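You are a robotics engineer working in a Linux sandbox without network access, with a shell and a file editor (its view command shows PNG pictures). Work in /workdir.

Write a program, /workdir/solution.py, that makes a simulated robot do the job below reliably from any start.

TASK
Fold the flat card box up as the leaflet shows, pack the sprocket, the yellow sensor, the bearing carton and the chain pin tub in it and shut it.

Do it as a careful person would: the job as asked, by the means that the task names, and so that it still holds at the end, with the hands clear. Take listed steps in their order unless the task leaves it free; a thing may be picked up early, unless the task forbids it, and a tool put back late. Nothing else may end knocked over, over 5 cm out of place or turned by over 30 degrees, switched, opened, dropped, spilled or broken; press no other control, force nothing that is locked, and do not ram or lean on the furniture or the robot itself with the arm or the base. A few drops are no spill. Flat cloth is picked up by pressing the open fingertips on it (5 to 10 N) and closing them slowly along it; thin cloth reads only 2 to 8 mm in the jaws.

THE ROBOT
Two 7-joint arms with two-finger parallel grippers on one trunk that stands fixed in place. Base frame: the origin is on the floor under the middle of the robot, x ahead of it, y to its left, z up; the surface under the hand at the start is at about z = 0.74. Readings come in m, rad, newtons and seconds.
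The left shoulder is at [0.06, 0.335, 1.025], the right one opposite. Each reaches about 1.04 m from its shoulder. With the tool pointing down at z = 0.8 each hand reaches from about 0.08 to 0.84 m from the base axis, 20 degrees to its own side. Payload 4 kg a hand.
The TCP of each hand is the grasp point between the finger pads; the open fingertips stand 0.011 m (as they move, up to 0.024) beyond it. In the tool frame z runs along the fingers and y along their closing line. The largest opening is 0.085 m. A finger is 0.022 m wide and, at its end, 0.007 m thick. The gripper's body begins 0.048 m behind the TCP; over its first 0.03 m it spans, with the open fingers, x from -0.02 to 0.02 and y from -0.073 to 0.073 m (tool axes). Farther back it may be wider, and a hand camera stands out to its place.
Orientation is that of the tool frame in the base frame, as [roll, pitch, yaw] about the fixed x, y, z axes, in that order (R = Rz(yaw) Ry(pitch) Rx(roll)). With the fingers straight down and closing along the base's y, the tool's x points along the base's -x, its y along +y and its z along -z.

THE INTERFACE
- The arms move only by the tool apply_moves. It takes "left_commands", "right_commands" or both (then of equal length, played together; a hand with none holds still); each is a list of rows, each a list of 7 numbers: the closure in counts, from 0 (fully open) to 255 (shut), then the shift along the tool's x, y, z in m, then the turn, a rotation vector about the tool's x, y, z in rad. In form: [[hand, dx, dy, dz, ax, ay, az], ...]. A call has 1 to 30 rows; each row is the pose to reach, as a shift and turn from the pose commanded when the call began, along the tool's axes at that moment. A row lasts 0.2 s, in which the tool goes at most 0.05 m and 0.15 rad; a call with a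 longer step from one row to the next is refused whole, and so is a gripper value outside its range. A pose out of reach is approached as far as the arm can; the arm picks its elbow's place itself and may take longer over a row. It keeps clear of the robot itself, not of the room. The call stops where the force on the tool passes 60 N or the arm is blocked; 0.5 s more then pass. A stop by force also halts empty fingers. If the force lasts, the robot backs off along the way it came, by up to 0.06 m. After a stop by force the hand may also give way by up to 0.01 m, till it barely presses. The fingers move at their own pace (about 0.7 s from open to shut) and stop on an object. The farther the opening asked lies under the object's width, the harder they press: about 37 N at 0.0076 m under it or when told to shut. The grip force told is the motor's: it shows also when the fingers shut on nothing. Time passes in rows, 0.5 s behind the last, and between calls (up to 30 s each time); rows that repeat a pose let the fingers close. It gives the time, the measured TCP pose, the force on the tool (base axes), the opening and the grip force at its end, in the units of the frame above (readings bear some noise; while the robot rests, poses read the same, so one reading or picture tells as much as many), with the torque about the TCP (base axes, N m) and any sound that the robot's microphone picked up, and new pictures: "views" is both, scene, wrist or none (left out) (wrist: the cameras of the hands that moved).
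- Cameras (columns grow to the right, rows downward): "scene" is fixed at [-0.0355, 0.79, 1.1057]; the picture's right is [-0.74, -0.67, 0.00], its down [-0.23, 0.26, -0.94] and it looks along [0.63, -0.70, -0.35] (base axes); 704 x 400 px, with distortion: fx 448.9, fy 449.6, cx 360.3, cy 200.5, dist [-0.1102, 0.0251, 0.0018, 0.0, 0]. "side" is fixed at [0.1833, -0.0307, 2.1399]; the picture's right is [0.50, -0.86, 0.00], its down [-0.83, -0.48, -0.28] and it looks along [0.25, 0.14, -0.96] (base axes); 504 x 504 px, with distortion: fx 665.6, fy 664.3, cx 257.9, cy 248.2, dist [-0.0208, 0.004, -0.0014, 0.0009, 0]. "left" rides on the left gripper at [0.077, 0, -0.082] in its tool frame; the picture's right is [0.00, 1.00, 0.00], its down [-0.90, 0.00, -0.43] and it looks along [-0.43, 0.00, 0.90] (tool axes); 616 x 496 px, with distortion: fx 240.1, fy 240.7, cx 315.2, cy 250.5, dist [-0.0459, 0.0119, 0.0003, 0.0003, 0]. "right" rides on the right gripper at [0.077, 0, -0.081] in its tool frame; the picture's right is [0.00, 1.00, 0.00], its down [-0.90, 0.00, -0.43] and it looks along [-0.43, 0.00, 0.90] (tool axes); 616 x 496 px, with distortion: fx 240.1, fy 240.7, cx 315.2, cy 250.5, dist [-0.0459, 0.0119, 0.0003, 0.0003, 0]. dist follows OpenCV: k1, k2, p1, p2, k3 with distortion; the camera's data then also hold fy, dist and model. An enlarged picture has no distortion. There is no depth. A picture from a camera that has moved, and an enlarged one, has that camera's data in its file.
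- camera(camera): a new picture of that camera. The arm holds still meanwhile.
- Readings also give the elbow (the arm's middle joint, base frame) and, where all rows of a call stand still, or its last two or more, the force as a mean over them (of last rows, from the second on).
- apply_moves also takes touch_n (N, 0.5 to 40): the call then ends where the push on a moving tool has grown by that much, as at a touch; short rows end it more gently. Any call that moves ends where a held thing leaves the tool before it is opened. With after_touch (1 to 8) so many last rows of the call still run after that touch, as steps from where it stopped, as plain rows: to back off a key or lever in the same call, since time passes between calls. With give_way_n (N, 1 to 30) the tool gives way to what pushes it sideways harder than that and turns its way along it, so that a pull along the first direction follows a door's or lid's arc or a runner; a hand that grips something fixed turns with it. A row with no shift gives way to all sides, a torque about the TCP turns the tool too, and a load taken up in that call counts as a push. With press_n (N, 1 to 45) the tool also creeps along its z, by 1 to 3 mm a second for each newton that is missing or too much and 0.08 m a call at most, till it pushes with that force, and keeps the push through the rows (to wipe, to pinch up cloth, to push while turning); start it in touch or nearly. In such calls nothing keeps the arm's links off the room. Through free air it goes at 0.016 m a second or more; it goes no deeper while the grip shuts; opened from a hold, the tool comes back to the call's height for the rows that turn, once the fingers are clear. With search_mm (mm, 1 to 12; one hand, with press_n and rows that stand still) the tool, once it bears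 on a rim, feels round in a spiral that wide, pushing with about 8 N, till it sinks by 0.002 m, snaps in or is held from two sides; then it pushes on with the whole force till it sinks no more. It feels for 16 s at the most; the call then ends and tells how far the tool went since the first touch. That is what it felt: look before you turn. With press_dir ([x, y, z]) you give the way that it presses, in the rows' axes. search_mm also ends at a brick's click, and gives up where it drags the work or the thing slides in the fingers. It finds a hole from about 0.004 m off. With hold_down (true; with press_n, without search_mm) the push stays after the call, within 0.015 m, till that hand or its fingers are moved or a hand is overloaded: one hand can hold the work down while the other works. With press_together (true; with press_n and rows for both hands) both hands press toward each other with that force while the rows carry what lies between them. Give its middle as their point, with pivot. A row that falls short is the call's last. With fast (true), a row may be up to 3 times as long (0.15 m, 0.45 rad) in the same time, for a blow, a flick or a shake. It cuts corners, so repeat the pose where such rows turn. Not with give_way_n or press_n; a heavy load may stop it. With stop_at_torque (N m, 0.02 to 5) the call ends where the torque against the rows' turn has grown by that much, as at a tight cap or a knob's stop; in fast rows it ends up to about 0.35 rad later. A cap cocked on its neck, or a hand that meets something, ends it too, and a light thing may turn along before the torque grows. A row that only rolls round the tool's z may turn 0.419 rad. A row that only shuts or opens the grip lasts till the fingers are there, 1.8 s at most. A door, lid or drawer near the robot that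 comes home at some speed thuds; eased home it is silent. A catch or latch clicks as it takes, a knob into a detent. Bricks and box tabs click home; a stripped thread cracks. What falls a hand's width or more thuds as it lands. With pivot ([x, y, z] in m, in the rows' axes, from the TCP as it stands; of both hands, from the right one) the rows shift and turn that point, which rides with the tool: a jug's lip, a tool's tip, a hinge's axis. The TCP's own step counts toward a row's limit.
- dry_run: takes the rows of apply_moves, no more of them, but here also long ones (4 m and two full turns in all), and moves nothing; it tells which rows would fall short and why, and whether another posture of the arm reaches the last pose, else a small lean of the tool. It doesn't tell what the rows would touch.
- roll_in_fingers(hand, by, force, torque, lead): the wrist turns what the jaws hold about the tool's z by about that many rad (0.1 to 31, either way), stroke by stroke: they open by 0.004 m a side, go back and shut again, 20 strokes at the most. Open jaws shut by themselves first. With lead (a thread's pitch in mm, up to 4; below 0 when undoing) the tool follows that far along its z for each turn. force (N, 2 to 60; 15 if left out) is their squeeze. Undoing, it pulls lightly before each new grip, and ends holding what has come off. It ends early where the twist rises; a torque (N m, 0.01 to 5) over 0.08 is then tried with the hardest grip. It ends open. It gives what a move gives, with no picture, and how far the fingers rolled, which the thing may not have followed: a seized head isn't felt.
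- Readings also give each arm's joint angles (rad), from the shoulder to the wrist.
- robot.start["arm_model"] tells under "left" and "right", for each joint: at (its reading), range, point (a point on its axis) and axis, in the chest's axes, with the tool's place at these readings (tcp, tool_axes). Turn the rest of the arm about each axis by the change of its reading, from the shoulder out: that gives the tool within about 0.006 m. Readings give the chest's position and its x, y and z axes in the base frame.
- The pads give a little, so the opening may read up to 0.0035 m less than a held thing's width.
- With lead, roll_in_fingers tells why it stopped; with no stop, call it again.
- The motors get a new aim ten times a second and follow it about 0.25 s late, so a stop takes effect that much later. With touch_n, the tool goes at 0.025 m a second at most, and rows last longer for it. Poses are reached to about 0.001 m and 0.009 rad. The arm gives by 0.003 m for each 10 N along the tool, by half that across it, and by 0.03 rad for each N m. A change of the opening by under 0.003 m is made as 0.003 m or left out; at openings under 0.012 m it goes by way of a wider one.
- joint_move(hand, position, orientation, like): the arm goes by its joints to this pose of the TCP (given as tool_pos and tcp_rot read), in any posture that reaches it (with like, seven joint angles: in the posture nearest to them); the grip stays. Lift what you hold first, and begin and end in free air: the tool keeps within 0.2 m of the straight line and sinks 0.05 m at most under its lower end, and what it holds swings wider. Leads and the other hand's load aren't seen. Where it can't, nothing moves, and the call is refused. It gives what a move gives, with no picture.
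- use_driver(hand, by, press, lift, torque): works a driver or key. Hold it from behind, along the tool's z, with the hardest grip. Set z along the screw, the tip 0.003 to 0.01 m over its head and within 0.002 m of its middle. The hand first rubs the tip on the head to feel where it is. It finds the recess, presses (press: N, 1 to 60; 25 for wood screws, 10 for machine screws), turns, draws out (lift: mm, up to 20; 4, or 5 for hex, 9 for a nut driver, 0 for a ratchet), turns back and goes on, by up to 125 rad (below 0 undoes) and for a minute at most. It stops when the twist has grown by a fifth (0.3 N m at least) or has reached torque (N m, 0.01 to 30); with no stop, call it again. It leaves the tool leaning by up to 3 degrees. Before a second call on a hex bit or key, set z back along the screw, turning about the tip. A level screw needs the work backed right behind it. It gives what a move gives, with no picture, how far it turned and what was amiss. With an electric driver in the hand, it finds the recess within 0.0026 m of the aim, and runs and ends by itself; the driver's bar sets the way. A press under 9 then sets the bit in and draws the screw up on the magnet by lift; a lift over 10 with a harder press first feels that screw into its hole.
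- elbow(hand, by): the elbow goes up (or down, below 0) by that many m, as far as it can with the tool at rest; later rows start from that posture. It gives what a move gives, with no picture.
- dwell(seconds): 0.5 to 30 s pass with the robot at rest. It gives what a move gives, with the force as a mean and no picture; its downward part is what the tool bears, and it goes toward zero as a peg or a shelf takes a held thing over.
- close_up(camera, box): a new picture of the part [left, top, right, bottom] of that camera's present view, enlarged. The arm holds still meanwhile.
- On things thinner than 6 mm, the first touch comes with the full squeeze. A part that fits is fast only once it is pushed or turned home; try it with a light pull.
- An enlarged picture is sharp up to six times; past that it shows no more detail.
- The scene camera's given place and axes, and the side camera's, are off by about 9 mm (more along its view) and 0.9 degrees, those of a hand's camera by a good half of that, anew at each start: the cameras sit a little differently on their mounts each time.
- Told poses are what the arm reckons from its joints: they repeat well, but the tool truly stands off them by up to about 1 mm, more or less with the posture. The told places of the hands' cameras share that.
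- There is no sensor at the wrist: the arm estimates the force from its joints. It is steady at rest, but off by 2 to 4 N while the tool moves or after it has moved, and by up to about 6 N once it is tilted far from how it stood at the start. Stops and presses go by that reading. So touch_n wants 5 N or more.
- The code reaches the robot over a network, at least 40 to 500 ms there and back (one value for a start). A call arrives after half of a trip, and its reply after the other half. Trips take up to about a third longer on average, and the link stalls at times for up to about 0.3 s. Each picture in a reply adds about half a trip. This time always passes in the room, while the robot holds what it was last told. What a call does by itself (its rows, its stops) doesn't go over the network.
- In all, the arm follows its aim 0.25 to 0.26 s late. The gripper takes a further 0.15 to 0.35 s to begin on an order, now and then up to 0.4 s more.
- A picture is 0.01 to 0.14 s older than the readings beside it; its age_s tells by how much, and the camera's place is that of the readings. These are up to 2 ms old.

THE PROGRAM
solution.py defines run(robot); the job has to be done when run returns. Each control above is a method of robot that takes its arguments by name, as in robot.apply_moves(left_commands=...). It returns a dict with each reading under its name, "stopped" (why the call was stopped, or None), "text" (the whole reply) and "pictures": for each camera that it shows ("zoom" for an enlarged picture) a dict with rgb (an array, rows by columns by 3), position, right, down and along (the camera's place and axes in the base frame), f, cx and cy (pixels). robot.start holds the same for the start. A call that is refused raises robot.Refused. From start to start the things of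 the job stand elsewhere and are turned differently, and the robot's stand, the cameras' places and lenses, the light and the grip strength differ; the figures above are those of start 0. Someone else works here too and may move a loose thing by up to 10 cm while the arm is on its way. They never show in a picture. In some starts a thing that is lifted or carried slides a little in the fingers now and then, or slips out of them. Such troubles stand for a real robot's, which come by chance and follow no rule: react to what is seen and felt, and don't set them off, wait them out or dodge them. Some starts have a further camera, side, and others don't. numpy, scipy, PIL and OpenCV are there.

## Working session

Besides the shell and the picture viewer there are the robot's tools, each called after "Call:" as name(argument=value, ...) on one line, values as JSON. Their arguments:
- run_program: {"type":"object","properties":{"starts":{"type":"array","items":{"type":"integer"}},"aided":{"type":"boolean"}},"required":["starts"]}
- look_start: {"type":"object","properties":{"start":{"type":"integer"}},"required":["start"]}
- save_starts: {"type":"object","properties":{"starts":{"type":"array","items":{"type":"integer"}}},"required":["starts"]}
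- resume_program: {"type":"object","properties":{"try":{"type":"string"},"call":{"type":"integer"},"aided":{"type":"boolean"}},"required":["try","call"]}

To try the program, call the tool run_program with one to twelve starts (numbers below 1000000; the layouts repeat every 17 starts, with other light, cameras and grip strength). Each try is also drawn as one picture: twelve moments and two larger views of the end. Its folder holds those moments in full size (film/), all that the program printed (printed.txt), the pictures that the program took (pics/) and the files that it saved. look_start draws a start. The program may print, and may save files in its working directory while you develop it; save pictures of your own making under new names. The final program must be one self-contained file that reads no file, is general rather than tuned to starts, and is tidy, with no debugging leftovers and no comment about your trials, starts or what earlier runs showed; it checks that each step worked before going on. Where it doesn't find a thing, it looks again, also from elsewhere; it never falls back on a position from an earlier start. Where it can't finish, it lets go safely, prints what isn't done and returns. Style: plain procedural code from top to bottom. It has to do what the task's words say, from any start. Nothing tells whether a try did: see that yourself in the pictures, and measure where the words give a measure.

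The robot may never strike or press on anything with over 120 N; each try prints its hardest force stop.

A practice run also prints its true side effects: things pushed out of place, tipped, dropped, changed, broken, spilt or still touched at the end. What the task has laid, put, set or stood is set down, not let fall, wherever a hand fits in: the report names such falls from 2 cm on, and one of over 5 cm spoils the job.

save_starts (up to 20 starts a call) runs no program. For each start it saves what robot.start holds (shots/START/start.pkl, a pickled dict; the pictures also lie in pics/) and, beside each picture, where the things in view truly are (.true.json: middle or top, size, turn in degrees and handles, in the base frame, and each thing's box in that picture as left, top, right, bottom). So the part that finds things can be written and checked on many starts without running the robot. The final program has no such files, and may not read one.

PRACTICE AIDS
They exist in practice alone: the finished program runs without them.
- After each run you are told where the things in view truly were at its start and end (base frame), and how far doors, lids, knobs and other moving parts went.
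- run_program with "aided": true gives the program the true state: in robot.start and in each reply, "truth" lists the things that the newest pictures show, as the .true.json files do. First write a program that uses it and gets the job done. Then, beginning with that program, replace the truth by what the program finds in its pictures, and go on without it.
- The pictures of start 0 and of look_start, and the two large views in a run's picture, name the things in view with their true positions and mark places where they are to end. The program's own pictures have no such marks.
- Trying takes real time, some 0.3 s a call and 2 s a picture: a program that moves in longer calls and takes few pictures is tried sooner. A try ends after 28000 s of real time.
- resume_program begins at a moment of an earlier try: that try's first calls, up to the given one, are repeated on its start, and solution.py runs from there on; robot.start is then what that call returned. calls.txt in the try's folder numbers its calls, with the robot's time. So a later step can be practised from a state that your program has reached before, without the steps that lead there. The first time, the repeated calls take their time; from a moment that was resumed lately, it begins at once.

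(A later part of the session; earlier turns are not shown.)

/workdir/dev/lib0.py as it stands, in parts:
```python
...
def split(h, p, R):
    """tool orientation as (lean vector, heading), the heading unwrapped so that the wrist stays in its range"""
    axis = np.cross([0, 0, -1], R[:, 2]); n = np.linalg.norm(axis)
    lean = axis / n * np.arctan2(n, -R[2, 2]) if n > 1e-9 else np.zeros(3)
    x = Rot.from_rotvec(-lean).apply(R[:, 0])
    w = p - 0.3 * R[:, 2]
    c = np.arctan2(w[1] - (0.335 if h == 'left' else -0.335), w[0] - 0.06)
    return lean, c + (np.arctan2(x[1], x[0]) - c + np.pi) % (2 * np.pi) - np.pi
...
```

Call:
run_program(starts=[417,418,419,420,421,422,423,424])

```text
start 417: the program ran to its end; ended at 829 s after 360 calls; force stops 0; side effects: none; picture: runs/107_start417/film.png
truly, at the start (base frame, m): flat card box middle [0.483, 0.163, 0.741], turned 24.0 degrees; sprocket middle [0.518, -0.147, 0.752], turned 112.0 degrees; flat card box inside top [0.482, 0.165, 0.743], turned 24.0 degrees; yellow sensor middle [0.571, -0.069, 0.75], turned -80.0 degrees; bearing carton middle [0.48, -0.268, 0.75], turned 56.0 degrees; chain pin tub middle [0.654, -0.276, 0.753], turned -14.0 degrees; flat card box left side middle [0.377, 0.117, 0.741], turned to 0.0 degrees (shut 90.0, open 0.0); flat card box back wall middle [0.436, 0.269, 0.741], turned to -0.0 degrees (shut 90.0, open 0.0); flat card box left back ear middle [0.331, 0.222, 0.741], turned to 0.0 degrees (shut 90.0, open 0.0); flat card box front wall middle [0.529, 0.057, 0.741], turned to -0.0 degrees (shut 90.0, open 0.0); flat card box right side middle [0.589, 0.21, 0.741], turned to 0.0 degrees (shut 90.0, open 0.0); flat card box left front ear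 middle [0.424, 0.009, 0.741], turned to -0.0 degrees (shut 90.0, open 0.0); flat card box right back ear middle [0.542, 0.315, 0.741], turned to 0.0 degrees (shut 90.0, open 0.0); flat card box wall top middle [0.54, 0.032, 0.741], turned to -0.0 degrees (shut 90.0, open 0.0); flat card box lid middle [0.392, 0.371, 0.741], turned to 0.0 degrees (shut 90.0, open 0.0); flat card box left lid wing middle [0.294, 0.331, 0.741], turned to 0.0 degrees (shut 90.0, open 0.0)
truly, at the end (base frame, m): flat card box middle [0.498, 0.138, 0.741], turned -1.0 degrees; sprocket middle [0.456, 0.174, 0.755], turned 156.0 degrees; flat card box inside top [0.498, 0.139, 0.743], turned -1.0 degrees; yellow sensor middle [0.539, 0.177, 0.753], turned -90.0 degrees; bearing carton middle [0.461, 0.103, 0.753], turned 179.0 degrees; flat card box left back ear middle [0.434, 0.227, 0.766], turned to 89.4 degrees (shut 90.0, open 0.0); flat card box back wall middle [0.499, 0.23, 0.766], turned to 87.4 degrees (shut 90.0, open 0.0); flat card box wall top middle [0.497, 0.049, 0.789], turned to 91.1 degrees (shut 90.0, open 0.0); flat card box left front ear middle [0.434, 0.05, 0.766], turned to 89.6 degrees (shut 90.0, open 0.0); flat card box right back ear middle [0.563, 0.225, 0.766], turned to 89.4 degrees (shut 90.0, open 0.0); flat card box front wall middle [0.497, 0.046, 0.766], turned to 89.4 degrees (shut 90.0, open 0.0); flat card box inner wall middle [0.497, 0.053, 0.766], turned to 88.1 degrees (shut 90.0, open 0.0); flat card box lid flap middle [0.497, 0.057, 0.769], turned to 86.8 degrees (shut 90.0, open 0.0); flat card box lid middle [0.498, 0.145, 0.789], turned to 92.8 degrees (shut 90.0, open 0.0); flat card box left lid wing middle [0.41, 0.142, 0.77], turned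 to 89.6 degrees (shut 90.0, open 0.0); flat card box right front ear middle [0.559, 0.048, 0.766], turned to 89.6 degrees (shut 90.0, open 0.0)
truly, parts that move: flat card box left side turns from 90 (shut) to 0 (open) degrees: 0 at the start, 0 to 144.9 on the way, 89.3 at the end; flat card box back wall turns from 90 (shut) to 0 (open) degrees: -0 at the start, -1.6 to 87.4 on the way, 87.4 at the end; flat card box left back ear turns from 90 (shut) to 0 (open) degrees: 0 at the start, -24.6 to 157.5 on the way, 89.4 at the end; flat card box front wall turns from 90 (shut) to 0 (open) degrees: -0 at the start, -0.1 to 90.5 on the way, 89.4 at the end; flat card box right side turns from 90 (shut) to 0 (open) degrees: 0 at the start, 0 to 144.1 on the way, 89.3 at the end; flat card box left front ear turns from 90 (shut) to 0 (open) degrees: -0 at the start, -24.6 to 158.6 on the way, 89.6 at the end; flat card box right back ear turns from 90 (shut) to 0 (open) degrees: 0 at the start, -22.2 to 156.9 on the way, 89.4 at the end; flat card box wall top turns from 90 (shut) to 0 (open) degrees: -0 at the start, -0.2 to 94.4 on the way, 91.1 at the end
The box is folded, packed and shut.

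start 418: the program ran to its end; ended at 1053 s after 480 calls; force stops 0; side effects: none; picture: runs/107_start418/film.png
truly, at the start (base frame, m): flat card box middle [0.475, 0.281, 0.741], turned -2.0 degrees; sprocket middle [0.355, -0.136, 0.752], turned -35.0 degrees; flat card box inside top [0.475, 0.283, 0.743], turned -2.0 degrees; yellow sensor middle [0.632, -0.096, 0.75], turned -29.0 degrees; bearing carton middle [0.469, -0.126, 0.75], turned -145.0 degrees; chain pin tub middle [0.491, 0.012, 0.753], turned 6.0 degrees; flat card box right back ear middle [0.595, 0.391, 0.741], turned to 0.0 degrees (shut 90.0, open 0.0); flat card box back wall middle [0.48, 0.397, 0.741], turned to -0.0 degrees (shut 90.0, open 0.0); flat card box right side middle [0.59, 0.276, 0.741], turned to 0.0 degrees (shut 90.0, open 0.0); flat card box right lid wing middle [0.59, 0.506, 0.741], turned to 0.0 degrees (shut 90.0, open 0.0); flat card box lid middle [0.484, 0.507, 0.741], turned to 0.0 degrees (shut 90.0, open 0.0); flat card box left back ear middle [0.364, 0.401, 0.741], turned to 0.0 degrees (shut 90.0, open 0.0); flat card box right front ear middle [0.585, 0.159, 0.741], turned to -0.0 degrees (shut 90.0, open 0.0); flat card box left side middle [0.359, 0.286, 0.741], turned to 0.0 degrees (shut 90.0, open 0.0); flat card box inner wall middle [0.467, 0.111, 0.741], turned to 0.0 degrees (shut 90.0, open 0.0); flat card box front wall middle [0.47, 0.165, 0.741], turned to -0.0 degrees (shut 90.0, open 0.0)
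truly, at the end (base frame, m): flat card box middle [0.5, 0.142, 0.741], turned -1.0 degrees; sprocket middle [0.457, 0.179, 0.755], turned 8.0 degrees; flat card box inside top [0.5, 0.144, 0.743], turned -1.0 degrees; yellow sensor middle [0.542, 0.182, 0.753], turned -92.0 degrees; bearing carton middle [0.463, 0.106, 0.753], turned -93.0 degrees; chain pin tub middle [0.539, 0.108, 0.756], turned 100.0 degrees; flat card box left back ear middle [0.437, 0.232, 0.766], turned to 89.4 degrees (shut 90.0, open 0.0); flat card box back wall middle [0.502, 0.235, 0.766], turned to 87.3 degrees (shut 90.0, open 0.0); flat card box wall top middle [0.498, 0.053, 0.789], turned to 91.4 degrees (shut 90.0, open 0.0); flat card box right back ear middle [0.567, 0.229, 0.766], turned to 89.4 degrees (shut 90.0, open 0.0); flat card box left front ear middle [0.435, 0.055, 0.766], turned to 89.6 degrees (shut 90.0, open 0.0); flat card box front wall middle [0.498, 0.05, 0.766], turned to 89.4 degrees (shut 90.0, open 0.0); flat card box lid flap middle [0.498, 0.062, 0.772], turned to 87.5 degrees (shut 90.0, open 0.0); flat card box inner wall middle [0.498, 0.057, 0.766], turned to 87.8 degrees (shut 90.0, open 0.0); flat card box left lid wing middle [0.413, 0.148, 0.772], turned to 89.9 degrees (shut 90.0, open 0.0); flat card box lid middle [0.5, 0.149, 0.791], turned to 92.0 degrees (shut 90.0, open 0.0)
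truly, parts that move: flat card box right back ear turns from 90 (shut) to 0 (open) degrees: 0 at the start, -20.8 to 156.7 on the way, 89.4 at the end; flat card box back wall turns from 90 (shut) to 0 (open) degrees: -0 at the start, -1.8 to 87.3 on the way, 87.3 at the end; flat card box right side turns from 90 (shut) to 0 (open) degrees: 0 at the start, 0 to 143.5 on the way, 89.3 at the end; flat card box right lid wing turns from 90 (shut) to 0 (open) degrees: 0 at the start, 0 to 156.7 on the way, 93.1 at the end; flat card box lid turns from 90 (shut) to 0 (open) degrees: 0 at the start, -1.1 to 92 on the way, 92 at the end; flat card box left back ear turns from 90 (shut) to 0 (open) degrees: 0 at the start, -27.9 to 156.9 on the way, 89.4 at the end; flat card box right front ear turns from 90 (shut) to 0 (open) degrees: -0 at the start, -20.8 to 158.9 on the way, 89.6 at the end; flat card box left side turns from 90 (shut) to 0 (open) degrees: 0 at the start, 0 to 146.1 on the way, 89.3 at the end
The chain pin tub was missed, slipped or does not lie right; looking again.
The chain pin tub was missed, slipped or does not lie right; looking again.
The box is folded, packed and shut.

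start 419: the program ran to its end; ended at 970 s after 435 calls; force stops 0; side effects: none; picture: runs/107_start419/film.png
truly, at the start (base frame, m): flat card box middle [0.431, 0.281, 0.741], turned 33.0 degrees; sprocket middle [0.405, -0.089, 0.752], turned -109.0 degrees; flat card box inside top [0.43, 0.283, 0.743], turned 33.0 degrees; yellow sensor middle [0.514, -0.02, 0.75], turned -124.0 degrees; bearing carton middle [0.278, 0.029, 0.75], turned 169.0 degrees; chain pin tub middle [0.267, -0.25, 0.753], turned 43.0 degrees; flat card box right side middle [0.528, 0.345, 0.741], turned to 0.0 degrees (shut 90.0, open 0.0); flat card box front wall middle [0.494, 0.184, 0.741], turned to -0.0 degrees (shut 90.0, open 0.0); flat card box back wall middle [0.368, 0.378, 0.741], turned to -0.0 degrees (shut 90.0, open 0.0); flat card box wall top middle [0.509, 0.162, 0.741], turned to -0.0 degrees (shut 90.0, open 0.0); flat card box right front ear middle [0.592, 0.246, 0.741], turned to -0.0 degrees (shut 90.0, open 0.0); flat card box left side middle [0.334, 0.218, 0.741], turned to 0.0 degrees (shut 90.0, open 0.0); flat card box right back ear middle [0.465, 0.441, 0.741], turned to 0.0 degrees (shut 90.0, open 0.0); flat card box inner wall middle [0.524, 0.139, 0.741], turned to 0.0 degrees (shut 90.0, open 0.0); leaflet middle [0.734, 0.327, 0.873], turned -92.0 degrees; flat card box left front ear middle [0.399, 0.12, 0.741], turned to -0.0 degrees (shut 90.0, open 0.0)
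truly, at the end (base frame, m): flat card box middle [0.467, 0.176, 0.741], turned 0.0 degrees; sprocket middle [0.426, 0.212, 0.755], turned -61.0 degrees; flat card box inside top [0.467, 0.178, 0.743], turned 0.0 degrees; yellow sensor middle [0.511, 0.215, 0.753], turned -90.0 degrees; bearing carton middle [0.431, 0.142, 0.753], turned -91.0 degrees; chain pin tub middle [0.508, 0.143, 0.756], turned 73.0 degrees; flat card box left back ear middle [0.403, 0.265, 0.766], turned to 89.4 degrees (shut 90.0, open 0.0); flat card box back wall middle [0.468, 0.269, 0.766], turned to 87.4 degrees (shut 90.0, open 0.0); flat card box right back ear middle [0.532, 0.264, 0.766], turned to 89.4 degrees (shut 90.0, open 0.0); flat card box lid middle [0.467, 0.183, 0.789], turned to 93.1 degrees (shut 90.0, open 0.0); flat card box left lid wing middle [0.381, 0.18, 0.77], turned to 90.1 degrees (shut 90.0, open 0.0); flat card box left side middle [0.376, 0.176, 0.766], turned to 89.4 degrees (shut 90.0, open 0.0); leaflet middle [0.734, 0.327, 0.873], turned -92.0 degrees; flat card box wall top middle [0.467, 0.087, 0.789], turned to 92.2 degrees (shut 90.0, open 0.0); flat card box right lid wing middle [0.554, 0.18, 0.77], turned to 90.2 degrees (shut 90.0, open 0.0); flat card box left front ear middle [0.405, 0.088, 0.766], turned to 89.6 degrees (shut 90.0, open 0.0)
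truly, parts that move: flat card box right side turns from 90 (shut) to 0 (open) degrees: 0 at the start, 0 to 139.5 on the way, 89.4 at the end; flat card box front wall turns from 90 (shut) to 0 (open) degrees: -0 at the start, -0.1 to 90.5 on the way, 89.4 at the end; flat card box back wall turns from 90 (shut) to 0 (open) degrees: -0 at the start, -1.8 to 87.4 on the way, 87.4 at the end; flat card box wall top turns from 90 (shut) to 0 (open) degrees: -0 at the start, -0.1 to 96.6 on the way, 92.2 at the end; flat card box right front ear turns from 90 (shut) to 0 (open) degrees: -0 at the start, -10.3 to 158 on the way, 89.6 at the end; flat card box left side turns from 90 (shut) to 0 (open) degrees: 0 at the start, 0 to 144.9 on the way, 89.4 at the end; flat card box right back ear turns from 90 (shut) to 0 (open) degrees: 0 at the start, -10.2 to 157.2 on the way, 89.4 at the end; flat card box inner wall turns from 90 (shut) to 0 (open) degrees: 0 at the start, -0.3 to 111 on the way, 86.9 at the end
The bearing carton was missed, slipped or does not lie right; looking again.
The box is folded, packed and shut.

start 420: the program ran to its end; ended at 1001 s after 427 calls; force stops 0; side effects: none; picture: runs/107_start420/film.png
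truly, at the start (base frame, m): flat card box middle [0.586, 0.368, 0.741], turned -31.0 degrees; sprocket middle [0.463, 0.122, 0.752], turned -173.0 degrees; flat card box inside top [0.587, 0.369, 0.743], turned -31.0 degrees; yellow sensor middle [0.497, -0.22, 0.75], turned -152.0 degrees; bearing carton middle [0.522, 0.033, 0.75], turned -41.0 degrees; chain pin tub middle [0.601, -0.07, 0.753], turned 93.0 degrees; flat card box left side middle [0.487, 0.427, 0.741], turned to 0.0 degrees (shut 90.0, open 0.0); flat card box back wall middle [0.645, 0.467, 0.741], turned to -0.0 degrees (shut 90.0, open 0.0); flat card box left back ear middle [0.546, 0.526, 0.741], turned to 0.0 degrees (shut 90.0, open 0.0); flat card box front wall middle [0.527, 0.269, 0.741], turned to -0.0 degrees (shut 90.0, open 0.0); flat card box left front ear middle [0.427, 0.326, 0.741], turned to -0.0 degrees (shut 90.0, open 0.0); flat card box wall top middle [0.513, 0.245, 0.741], turned to -0.0 degrees (shut 90.0, open 0.0); flat card box right side middle [0.685, 0.309, 0.741], turned to 0.0 degrees (shut 90.0, open 0.0); flat card box inner wall middle [0.499, 0.222, 0.741], turned to 0.0 degrees (shut 90.0, open 0.0); flat card box right back ear middle [0.744, 0.408, 0.741], turned to 0.0 degrees (shut 90.0, open 0.0); flat card box right front ear middle [0.625, 0.208, 0.741], turned to -0.0 degrees (shut 90.0, open 0.0)
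truly, at the end (base frame, m): flat card box middle [0.537, 0.087, 0.741], turned 0.0 degrees; sprocket middle [0.493, 0.123, 0.755], turned -129.0 degrees; flat card box inside top [0.537, 0.088, 0.743], turned 0.0 degrees; yellow sensor middle [0.58, 0.127, 0.753], turned -91.0 degrees; bearing carton middle [0.501, 0.049, 0.753], turned 89.0 degrees; chain pin tub middle [0.577, 0.055, 0.756], turned 137.0 degrees; flat card box wall top middle [0.536, -0.002, 0.789], turned to 94.4 degrees (shut 90.0, open 0.0); flat card box front wall middle [0.536, -0.005, 0.766], turned to 89.4 degrees (shut 90.0, open 0.0); flat card box inner wall middle [0.536, 0.002, 0.765], turned to 84.7 degrees (shut 90.0, open 0.0); flat card box lid flap middle [0.536, 0.006, 0.766], turned to 85.8 degrees (shut 90.0, open 0.0); flat card box left back ear middle [0.473, 0.176, 0.766], turned to 89.4 degrees (shut 90.0, open 0.0); flat card box right front ear middle [0.599, -0.002, 0.766], turned to 89.6 degrees (shut 90.0, open 0.0); flat card box back wall middle [0.538, 0.179, 0.766], turned to 87.4 degrees (shut 90.0, open 0.0); flat card box left side middle [0.445, 0.087, 0.766], turned to 89.7 degrees (shut 90.0, open 0.0); flat card box left lid wing middle [0.45, 0.092, 0.769], turned to 89.2 degrees (shut 90.0, open 0.0); flat card box lid middle [0.537, 0.094, 0.788], turned to 93.8 degrees (shut 90.0, open 0.0)
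truly, parts that move: flat card box left side turns from 90 (shut) to 0 (open) degrees: 0 at the start, 0 to 145.2 on the way, 89.7 at the end; flat card box back wall turns from 90 (shut) to 0 (open) degrees: -0 at the start, -2.1 to 87.4 on the way, 87.4 at the end; flat card box left back ear turns from 90 (shut) to 0 (open) degrees: 0 at the start, -25.3 to 157 on the way, 89.4 at the end; flat card box front wall turns from 90 (shut) to 0 (open) degrees: -0 at the start, -0.1 to 90.5 on the way, 89.4 at the end; flat card box left front ear turns from 90 (shut) to 0 (open) degrees: -0 at the start, -25.4 to 160.2 on the way, 89.6 at the end; flat card box wall top turns from 90 (shut) to 0 (open) degrees: -0 at the start, -0.2 to 96.1 on the way, 94.4 at the end; flat card box right side turns from 90 (shut) to 0 (open) degrees: 0 at the start, 0 to 145.2 on the way, 89.7 at the end; flat card box inner wall turns from 90 (shut) to 0 (open) degrees: 0 at the start, 0 to 102.1 on the way, 84.7 at the end
The box is folded, packed and shut.

start 421: the program ran to its end; ended at 880 s after 388 calls; force stops 0; side effects: none; picture: runs/107_start421/film.png
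truly, at the start (base frame, m): flat card box middle [0.46, 0.235, 0.741], turned -4.0 degrees; sprocket middle [0.399, -0.169, 0.752], turned -112.0 degrees; flat card box inside top [0.461, 0.237, 0.743], turned -4.0 degrees; yellow sensor middle [0.651, -0.044, 0.75], turned -26.0 degrees; bearing carton middle [0.624, -0.243, 0.75], turned 24.0 degrees; chain pin tub middle [0.623, -0.128, 0.753], turned -158.0 degrees; flat card box back wall middle [0.468, 0.351, 0.741], turned to -0.0 degrees (shut 90.0, open 0.0); flat card box right side middle [0.576, 0.228, 0.741], turned to 0.0 degrees (shut 90.0, open 0.0); flat card box left side middle [0.345, 0.243, 0.741], turned to 0.0 degrees (shut 90.0, open 0.0); flat card box right back ear middle [0.583, 0.343, 0.741], turned to 0.0 degrees (shut 90.0, open 0.0); flat card box front wall middle [0.453, 0.12, 0.741], turned to -0.0 degrees (shut 90.0, open 0.0); flat card box left back ear middle [0.352, 0.358, 0.741], turned to 0.0 degrees (shut 90.0, open 0.0); flat card box wall top middle [0.451, 0.093, 0.741], turned to -0.0 degrees (shut 90.0, open 0.0); flat card box right front ear middle [0.568, 0.111, 0.741], turned to -0.0 degrees (shut 90.0, open 0.0); flat card box inner wall middle [0.45, 0.066, 0.741], turned to 0.0 degrees (shut 90.0, open 0.0); flat card box left front ear middle [0.338, 0.126, 0.741], turned to -0.0 degrees (shut 90.0, open 0.0)
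truly, at the end (base frame, m): flat card box middle [0.501, 0.143, 0.741], turned -1.0 degrees; sprocket middle [0.46, 0.18, 0.755], turned -68.0 degrees; flat card box inside top [0.502, 0.145, 0.743], turned -1.0 degrees; yellow sensor middle [0.546, 0.181, 0.753], turned -91.0 degrees; bearing carton middle [0.465, 0.108, 0.753], turned 89.0 degrees; chain pin tub middle [0.542, 0.111, 0.756], turned -118.0 degrees; flat card box left back ear middle [0.438, 0.233, 0.766], turned to 89.4 degrees (shut 90.0, open 0.0); flat card box back wall middle [0.503, 0.236, 0.766], turned to 87.4 degrees (shut 90.0, open 0.0); flat card box wall top middle [0.5, 0.055, 0.789], turned to 91.3 degrees (shut 90.0, open 0.0); flat card box left front ear middle [0.437, 0.056, 0.766], turned to 89.6 degrees (shut 90.0, open 0.0); flat card box front wall middle [0.5, 0.051, 0.766], turned to 89.4 degrees (shut 90.0, open 0.0); flat card box inner wall middle [0.5, 0.059, 0.766], turned to 87.9 degrees (shut 90.0, open 0.0); flat card box lid flap middle [0.5, 0.063, 0.769], turned to 86.8 degrees (shut 90.0, open 0.0); flat card box left lid wing middle [0.415, 0.149, 0.77], turned to 90.1 degrees (shut 90.0, open 0.0); flat card box lid middle [0.502, 0.15, 0.789], turned to 92.8 degrees (shut 90.0, open 0.0); flat card box left side middle [0.41, 0.145, 0.766], turned to 89.3 degrees (shut 90.0, open 0.0)
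truly, parts that move: flat card box back wall turns from 90 (shut) to 0 (open) degrees: -0 at the start, -1.7 to 87.4 on the way, 87.4 at the end; flat card box right side turns from 90 (shut) to 0 (open) degrees: 0 at the start, 0 to 143.5 on the way, 89.3 at the end; flat card box left side turns from 90 (shut) to 0 (open) degrees: 0 at the start, 0 to 144.6 on the way, 89.3 at the end; flat card box right back ear turns from 90 (shut) to 0 (open) degrees: 0 at the start, -20.8 to 156.6 on the way, 89.4 at the end; flat card box front wall turns from 90 (shut) to 0 (open) degrees: -0 at the start, -0.1 to 90.5 on the way, 89.4 at the end; flat card box left back ear turns from 90 (shut) to 0 (open) degrees: 0 at the start, -23.8 to 157.8 on the way, 89.4 at the end; flat card box wall top turns from 90 (shut) to 0 (open) degrees: -0 at the start, -0.2 to 97.1 on the way, 91.3 at the end; flat card box right front ear turns from 90 (shut) to 0 (open) degrees: -0 at the start, -20.9 to 158.8 on the way, 89.6 at the end
The box is folded, packed and shut.

start 422: the program ran to its end; ended at 957 s after 390 calls; force stops 0; side effects: none; picture: runs/107_start422/film.png
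truly, at the start (base frame, m): flat card box middle [0.411, 0.201, 0.741], turned 4.0 degrees; sprocket middle [0.308, -0.051, 0.752], turned 47.0 degrees; flat card box inside top [0.411, 0.202, 0.743], turned 4.0 degrees; yellow sensor middle [0.362, -0.174, 0.75], turned -94.0 degrees; bearing carton middle [0.497, -0.209, 0.75], turned -131.0 degrees; chain pin tub middle [0.416, -0.084, 0.753], turned -90.0 degrees; flat card box right side middle [0.526, 0.209, 0.741], turned to 0.0 degrees (shut 90.0, open 0.0); flat card box right back ear middle [0.518, 0.324, 0.741], turned to 0.0 degrees (shut 90.0, open 0.0); flat card box back wall middle [0.403, 0.316, 0.741], turned to -0.0 degrees (shut 90.0, open 0.0); leaflet middle [0.733, 0.202, 0.873], turned -89.0 degrees; flat card box right front ear middle [0.534, 0.091, 0.741], turned to -0.0 degrees (shut 90.0, open 0.0); flat card box front wall middle [0.419, 0.085, 0.741], turned to -0.0 degrees (shut 90.0, open 0.0); flat card box wall top middle [0.421, 0.058, 0.741], turned to -0.0 degrees (shut 90.0, open 0.0); flat card box left side middle [0.295, 0.192, 0.741], turned to 0.0 degrees (shut 90.0, open 0.0); flat card box right lid wing middle [0.5, 0.437, 0.741], turned to 0.0 degrees (shut 90.0, open 0.0); flat card box inner wall middle [0.423, 0.031, 0.741], turned to 0.0 degrees (shut 90.0, open 0.0)
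truly, at the end (base frame, m): flat card box middle [0.462, 0.176, 0.741], turned -1.0 degrees; sprocket middle [0.42, 0.213, 0.755], turned 96.0 degrees; flat card box inside top [0.462, 0.177, 0.743], turned -1.0 degrees; yellow sensor middle [0.506, 0.215, 0.753], turned -91.0 degrees; bearing carton middle [0.426, 0.139, 0.753], turned -1.0 degrees; chain pin tub middle [0.501, 0.142, 0.756], turned -41.0 degrees; flat card box left back ear middle [0.398, 0.265, 0.766], turned to 89.4 degrees (shut 90.0, open 0.0); flat card box back wall middle [0.462, 0.268, 0.766], turned to 87.4 degrees (shut 90.0, open 0.0); flat card box right back ear middle [0.527, 0.264, 0.766], turned to 89.4 degrees (shut 90.0, open 0.0); flat card box lid middle [0.462, 0.183, 0.788], turned to 93.4 degrees (shut 90.0, open 0.0); flat card box left lid wing middle [0.375, 0.181, 0.769], turned to 89.9 degrees (shut 90.0, open 0.0); flat card box left side middle [0.37, 0.177, 0.766], turned to 89.4 degrees (shut 90.0, open 0.0); flat card box wall top middle [0.461, 0.087, 0.789], turned to 92.3 degrees (shut 90.0, open 0.0); flat card box right lid wing middle [0.548, 0.179, 0.769], turned to 91.3 degrees (shut 90.0, open 0.0); flat card box left front ear middle [0.398, 0.088, 0.766], turned to 89.6 degrees (shut 90.0, open 0.0); flat card box front wall middle [0.461, 0.084, 0.766], turned to 89.4 degrees (shut 90.0, open 0.0)
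truly, parts that move: flat card box right side turns from 90 (shut) to 0 (open) degrees: 0 at the start, 0 to 143.8 on the way, 89.4 at the end; flat card box right back ear turns from 90 (shut) to 0 (open) degrees: 0 at the start, -21.6 to 157.7 on the way, 89.4 at the end; flat card box back wall turns from 90 (shut) to 0 (open) degrees: -0 at the start, -1.6 to 87.4 on the way, 87.4 at the end; flat card box right front ear turns from 90 (shut) to 0 (open) degrees: -0 at the start, -21.6 to 159.2 on the way, 89.6 at the end; flat card box front wall turns from 90 (shut) to 0 (open) degrees: -0 at the start, -0.1 to 90.5 on the way, 89.4 at the end; flat card box wall top turns from 90 (shut) to 0 (open) degrees: -0 at the start, -0.2 to 97 on the way, 92.3 at the end; flat card box left side turns from 90 (shut) to 0 (open) degrees: 0 at the start, 0 to 144.9 on the way, 89.4 at the end; flat card box right lid wing turns from 90 (shut) to 0 (open) degrees: 0 at the start, 0 to 153.2 on the way, 91.3 at the end
The box is folded, packed and shut.

start 423: the program ran to its end; ended at 874 s after 386 calls; force stops 0; side effects: none; picture: runs/107_start423/film.png
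truly, at the start (base frame, m): flat card box middle [0.351, 0.165, 0.741], turned 3.0 degrees; sprocket middle [0.266, -0.117, 0.752], turned -80.0 degrees; flat card box inside top [0.351, 0.167, 0.743], turned 3.0 degrees; yellow sensor middle [0.45, -0.119, 0.75], turned -150.0 degrees; bearing carton middle [0.372, -0.198, 0.75], turned 81.0 degrees; chain pin tub middle [0.527, -0.126, 0.753], turned 157.0 degrees; flat card box right side middle [0.467, 0.172, 0.741], turned to 0.0 degrees (shut 90.0, open 0.0); flat card box right back ear middle [0.46, 0.287, 0.741], turned to 0.0 degrees (shut 90.0, open 0.0); leaflet middle [0.738, 0.327, 0.873], turned -73.0 degrees; flat card box back wall middle [0.345, 0.281, 0.741], turned to -0.0 degrees (shut 90.0, open 0.0); flat card box right front ear middle [0.473, 0.054, 0.741], turned to -0.0 degrees (shut 90.0, open 0.0); flat card box right lid wing middle [0.444, 0.4, 0.741], turned to 0.0 degrees (shut 90.0, open 0.0); flat card box front wall middle [0.358, 0.05, 0.741], turned to -0.0 degrees (shut 90.0, open 0.0); flat card box lid middle [0.339, 0.391, 0.741], turned to 0.0 degrees (shut 90.0, open 0.0); flat card box wall top middle [0.359, 0.022, 0.741], turned to -0.0 degrees (shut 90.0, open 0.0); flat card box inner wall middle [0.361, -0.005, 0.741], turned to 0.0 degrees (shut 90.0, open 0.0)
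truly, at the end (base frame, m): flat card box middle [0.474, 0.136, 0.741], turned 0.0 degrees; sprocket middle [0.43, 0.17, 0.755], turned -48.0 degrees; flat card box inside top [0.474, 0.138, 0.743], turned 0.0 degrees; yellow sensor middle [0.515, 0.177, 0.753], turned -90.0 degrees; bearing carton middle [0.438, 0.1, 0.753], turned 180.0 degrees; chain pin tub middle [0.514, 0.103, 0.756], turned -155.0 degrees; flat card box left back ear middle [0.409, 0.224, 0.766], turned to 89.5 degrees (shut 90.0, open 0.0); flat card box back wall middle [0.474, 0.229, 0.766], turned to 87.4 degrees (shut 90.0, open 0.0); flat card box wall top middle [0.474, 0.047, 0.79], turned to 88.7 degrees (shut 90.0, open 0.0); flat card box right back ear middle [0.539, 0.225, 0.766], turned to 89.4 degrees (shut 90.0, open 0.0); flat card box left front ear middle [0.412, 0.048, 0.766], turned to 89.6 degrees (shut 90.0, open 0.0); flat card box front wall middle [0.474, 0.044, 0.766], turned to 89.4 degrees (shut 90.0, open 0.0); flat card box inner wall middle [0.474, 0.051, 0.766], turned to 90.4 degrees (shut 90.0, open 0.0); flat card box lid flap middle [0.474, 0.056, 0.766], turned to 85.9 degrees (shut 90.0, open 0.0); flat card box right front ear middle [0.537, 0.048, 0.766], turned to 89.6 degrees (shut 90.0, open 0.0); flat card box lid middle [0.474, 0.143, 0.788], turned to 93.8 degrees (shut 90.0, open 0.0)
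truly, parts that move: flat card box right side turns from 90 (shut) to 0 (open) degrees: 0 at the start, 0 to 143.9 on the way, 89.4 at the end; flat card box right back ear turns from 90 (shut) to 0 (open) degrees: 0 at the start, -21.8 to 156.7 on the way, 89.4 at the end; flat card box back wall turns from 90 (shut) to 0 (open) degrees: -0 at the start, -1.7 to 87.4 on the way, 87.4 at the end; flat card box right front ear turns from 90 (shut) to 0 (open) degrees: -0 at the start, -21.9 to 159.8 on the way, 89.6 at the end; flat card box right lid wing turns from 90 (shut) to 0 (open) degrees: 0 at the start, 0 to 155.2 on the way, 92.2 at the end; flat card box front wall turns from 90 (shut) to 0 (open) degrees: -0 at the start, -0.1 to 90.6 on the way, 89.4 at the end; flat card box lid turns from 90 (shut) to 0 (open) degrees: 0 at the start, -1.5 to 93.8 on the way, 93.8 at the end; flat card box wall top turns from 90 (shut) to 0 (open) degrees: -0 at the start, -0.2 to 90.8 on the way, 88.7 at the end
The box is folded, packed and shut.

start 424: the program ran to its end; ended at 1017 s after 408 calls; force stops 0; side effects: none; picture: runs/107_start424/film.png
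truly, at the start (base frame, m): flat card box middle [0.459, 0.134, 0.741], turned -8.0 degrees; sprocket middle [0.437, -0.137, 0.752], turned -83.0 degrees; flat card box inside top [0.46, 0.135, 0.743], turned -8.0 degrees; yellow sensor middle [0.312, -0.345, 0.75], turned -57.0 degrees; bearing carton middle [0.416, -0.288, 0.75], turned -157.0 degrees; chain pin tub middle [0.471, -0.213, 0.753], turned -175.0 degrees; flat card box left front ear middle [0.329, 0.033, 0.741], turned to -0.0 degrees (shut 90.0, open 0.0); flat card box front wall middle [0.444, 0.019, 0.741], turned to -0.0 degrees (shut 90.0, open 0.0); flat card box wall top middle [0.44, -0.008, 0.741], turned to -0.0 degrees (shut 90.0, open 0.0); flat card box inner wall middle [0.436, -0.035, 0.741], turned to 0.0 degrees (shut 90.0, open 0.0); flat card box left side middle [0.345, 0.149, 0.741], turned to 0.0 degrees (shut 90.0, open 0.0); flat card box right front ear middle [0.558, 0.001, 0.741], turned to -0.0 degrees (shut 90.0, open 0.0); flat card box right side middle [0.574, 0.118, 0.741], turned to 0.0 degrees (shut 90.0, open 0.0); flat card box left back ear middle [0.361, 0.263, 0.741], turned to 0.0 degrees (shut 90.0, open 0.0); flat card box back wall middle [0.475, 0.248, 0.741], turned to -0.0 degrees (shut 90.0, open 0.0); flat card box right back ear middle [0.59, 0.232, 0.741], turned to 0.0 degrees (shut 90.0, open 0.0)
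truly, at the end (base frame, m): flat card box middle [0.489, 0.141, 0.741], turned -2.0 degrees; sprocket middle [0.452, 0.18, 0.755], turned -32.0 degrees; flat card box inside top [0.489, 0.143, 0.743], turned -2.0 degrees; yellow sensor middle [0.533, 0.181, 0.753], turned -93.0 degrees; bearing carton middle [0.452, 0.105, 0.753], turned -93.0 degrees; chain pin tub middle [0.529, 0.107, 0.756], turned -132.0 degrees; flat card box left back ear middle [0.428, 0.232, 0.766], turned to 89.4 degrees (shut 90.0, open 0.0); flat card box back wall middle [0.493, 0.234, 0.766], turned to 87.4 degrees (shut 90.0, open 0.0); flat card box wall top middle [0.485, 0.053, 0.79], turned to 90.3 degrees (shut 90.0, open 0.0); flat card box right back ear middle [0.557, 0.227, 0.766], turned to 89.4 degrees (shut 90.0, open 0.0); flat card box left front ear middle [0.423, 0.056, 0.766], turned to 89.6 degrees (shut 90.0, open 0.0); flat card box front wall middle [0.485, 0.05, 0.766], turned to 89.4 degrees (shut 90.0, open 0.0); flat card box inner wall middle [0.485, 0.057, 0.766], turned to 88.9 degrees (shut 90.0, open 0.0); flat card box lid flap middle [0.486, 0.061, 0.769], turned to 86.8 degrees (shut 90.0, open 0.0); flat card box lid middle [0.489, 0.149, 0.789], turned to 92.8 degrees (shut 90.0, open 0.0); flat card box left lid wing middle [0.402, 0.149, 0.77], turned to 89.6 degrees (shut 90.0, open 0.0)
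truly, parts that move: flat card box left front ear turns from 90 (shut) to 0 (open) degrees: -0 at the start, -23.4 to 158.9 on the way, 89.6 at the end; flat card box front wall turns from 90 (shut) to 0 (open) degrees: -0 at the start, -0.1 to 90.5 on the way, 89.4 at the end; flat card box wall top turns from 90 (shut) to 0 (open) degrees: -0 at the start, -0.2 to 95.9 on the way, 90.3 at the end; flat card box inner wall turns from 90 (shut) to 0 (open) degrees: 0 at the start, -3.6 to 119.4 on the way, 88.9 at the end; flat card box left side turns from 90 (shut) to 0 (open) degrees: 0 at the start, 0 to 144.5 on the way, 89.2 at the end; flat card box right front ear turns from 90 (shut) to 0 (open) degrees: -0 at the start, -20.4 to 159.9 on the way, 89.6 at the end; flat card box right side turns from 90 (shut) to 0 (open) degrees: 0 at the start, 0 to 143.4 on the way, 89.2 at the end; flat card box left back ear turns from 90 (shut) to 0 (open) degrees: 0 at the start, -23.4 to 156.9 on the way, 89.4 at the end
The sprocket was missed, slipped or does not lie right; looking again.
The box is folded, packed and shut.
```

```bash
cd /workdir && ls runs/107_start417 runs/107_start417/pics | tail -40; cat runs/107_start417/printed.txt; cat ./mos | head -30
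```

```text
290_left.json
290_left.png
299_left.json
299_left.png
305_left.json
305_left.png
314_left.json
314_left.png
322_left.json
322_left.png
328_right.json
328_right.png
330_right.json
330_right.png
340_right.json
340_right.png
342_right.json
342_right.png
344_right.json
344_right.png
355_right.json
355_right.png
357_right.json
357_right.png
359_right.json
359_right.png
371_right.json
371_right.png
373_right.json
373_right.png
375_right.json
375_right.png
385_right.json
385_right.png
387_right.json
387_right.png
389_right.json
389_right.png
407_left.json
407_left.png
The box is folded, packed and shut.
#!/usr/bin/env python3
import sys,glob,cv2,numpy as np
d=sorted(glob.glob('/workdir/runs/*'))[-1]
a=sys.argv[1:]
if a and '_start' in a[0]: d='/workdir/runs/'+a.pop(0)
fs=[glob.glob(f'{d}/pics/{int(n):03d}_*.png')[0] for n in a] if a else sorted(glob.glob(d+'/pics/*zoom.png'))
ims=[]
for f in fs:
    im=cv2.imread(f); k=600/im.shape[1]; im=cv2.resize(im,None,fx=k,fy=k,interpolation=cv2.INTER_AREA)
    cv2.putText(im,f.split('/')[-1][:-4],(4,16),0,0.55,(0,255,255),1); ims.append(im)
H=max(i.shape[0] for i in ims); ims=[cv2.copyMakeBorder(i,0,H-i.shape[0],0,0,0) for i in ims]
c=2 if len(ims)<=6 else 3
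while len(ims)%c: ims.append(np.zeros_like(ims[0]))
cv2.imwrite('/workdir/tmp/m.png',np.vstack([np.hstack(ims[i:i+c]) for i in range(0,len(ims),c)]))
```

View /workdir/runs/107_start417/film.png

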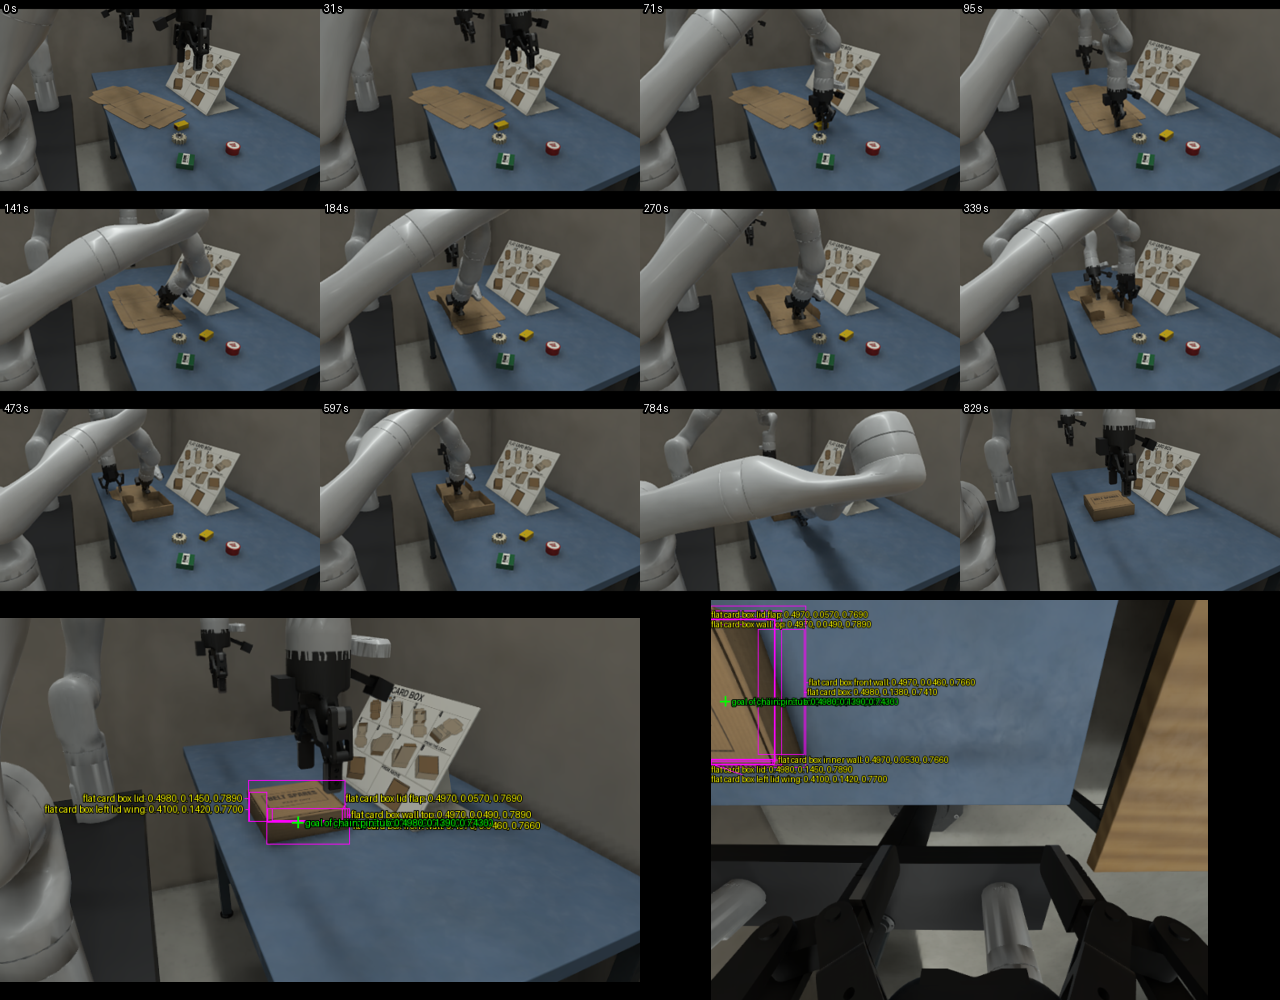

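```bash
cd /workdir && cat > tmp/lastin.py <<'E'
import glob,cv2,numpy as np,sys
ds=sorted(glob.glob('runs/106_start*'))+sorted(glob.glob('runs/107_start*'))
ims=[]
for d in ds:
    f=sorted(glob.glob(d+'/pics/*_right.png'))[-1]
    im=cv2.imread(f); im=cv2.resize(im,(320,258),interpolation=cv2.INTER_AREA)
    cv2.putText(im,d[-3:]+' '+f.split('/')[-1][:3],(4,16),0,0.55,(0,255,255),1); ims.append(im)
while len(ims)%5: ims.append(np.zeros_like(ims[0]))
cv2.imwrite('tmp/lastin.png',np.vstack([np.hstack(ims[i:i+5]) for i in range(0,len(ims),5)]))
E
python3 tmp/lastin.py; for d in runs/106_start* runs/107_start*; do echo $d; cat $d/printed.txt | cut -c1-100; done
```

```text
runs/106_start408
The yellow sensor was missed, slipped or does not lie right; looking again.
The box is folded, packed and shut.
runs/106_start409
The box is folded, packed and shut.
runs/106_start410
The box is folded, packed and shut.
runs/106_start411
The bearing carton was missed, slipped or does not lie right; looking again.
The box is folded, packed and shut.
runs/106_start412
The box is folded, packed and shut.
runs/106_start413
The box is folded, packed and shut.
runs/106_start414
The box is folded, packed and shut.
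runs/106_start415
The yellow sensor was missed, slipped or does not lie right; looking again.
The bearing carton was missed, slipped or does not lie right; looking again.
The box is folded, packed and shut.
runs/106_start416
The bearing carton was missed, slipped or does not lie right; looking again.
The bearing carton was missed, slipped or does not lie right; looking again.
The box is folded, packed and shut.
runs/107_start417
The box is folded, packed and shut.
runs/107_start418
The chain pin tub was missed, slipped or does not lie right; looking again.
The chain pin tub was missed, slipped or does not lie right; looking again.
The box is folded, packed and shut.
runs/107_start419
The bearing carton was missed, slipped or does not lie right; looking again.
The box is folded, packed and shut.
runs/107_start420
The box is folded, packed and shut.
runs/107_start421
The box is folded, packed and shut.
runs/107_start422
The box is folded, packed and shut.
runs/107_start423
The box is folded, packed and shut.
runs/107_start424
The sprocket was missed, slipped or does not lie right; looking again.
The box is folded, packed and shut.
```

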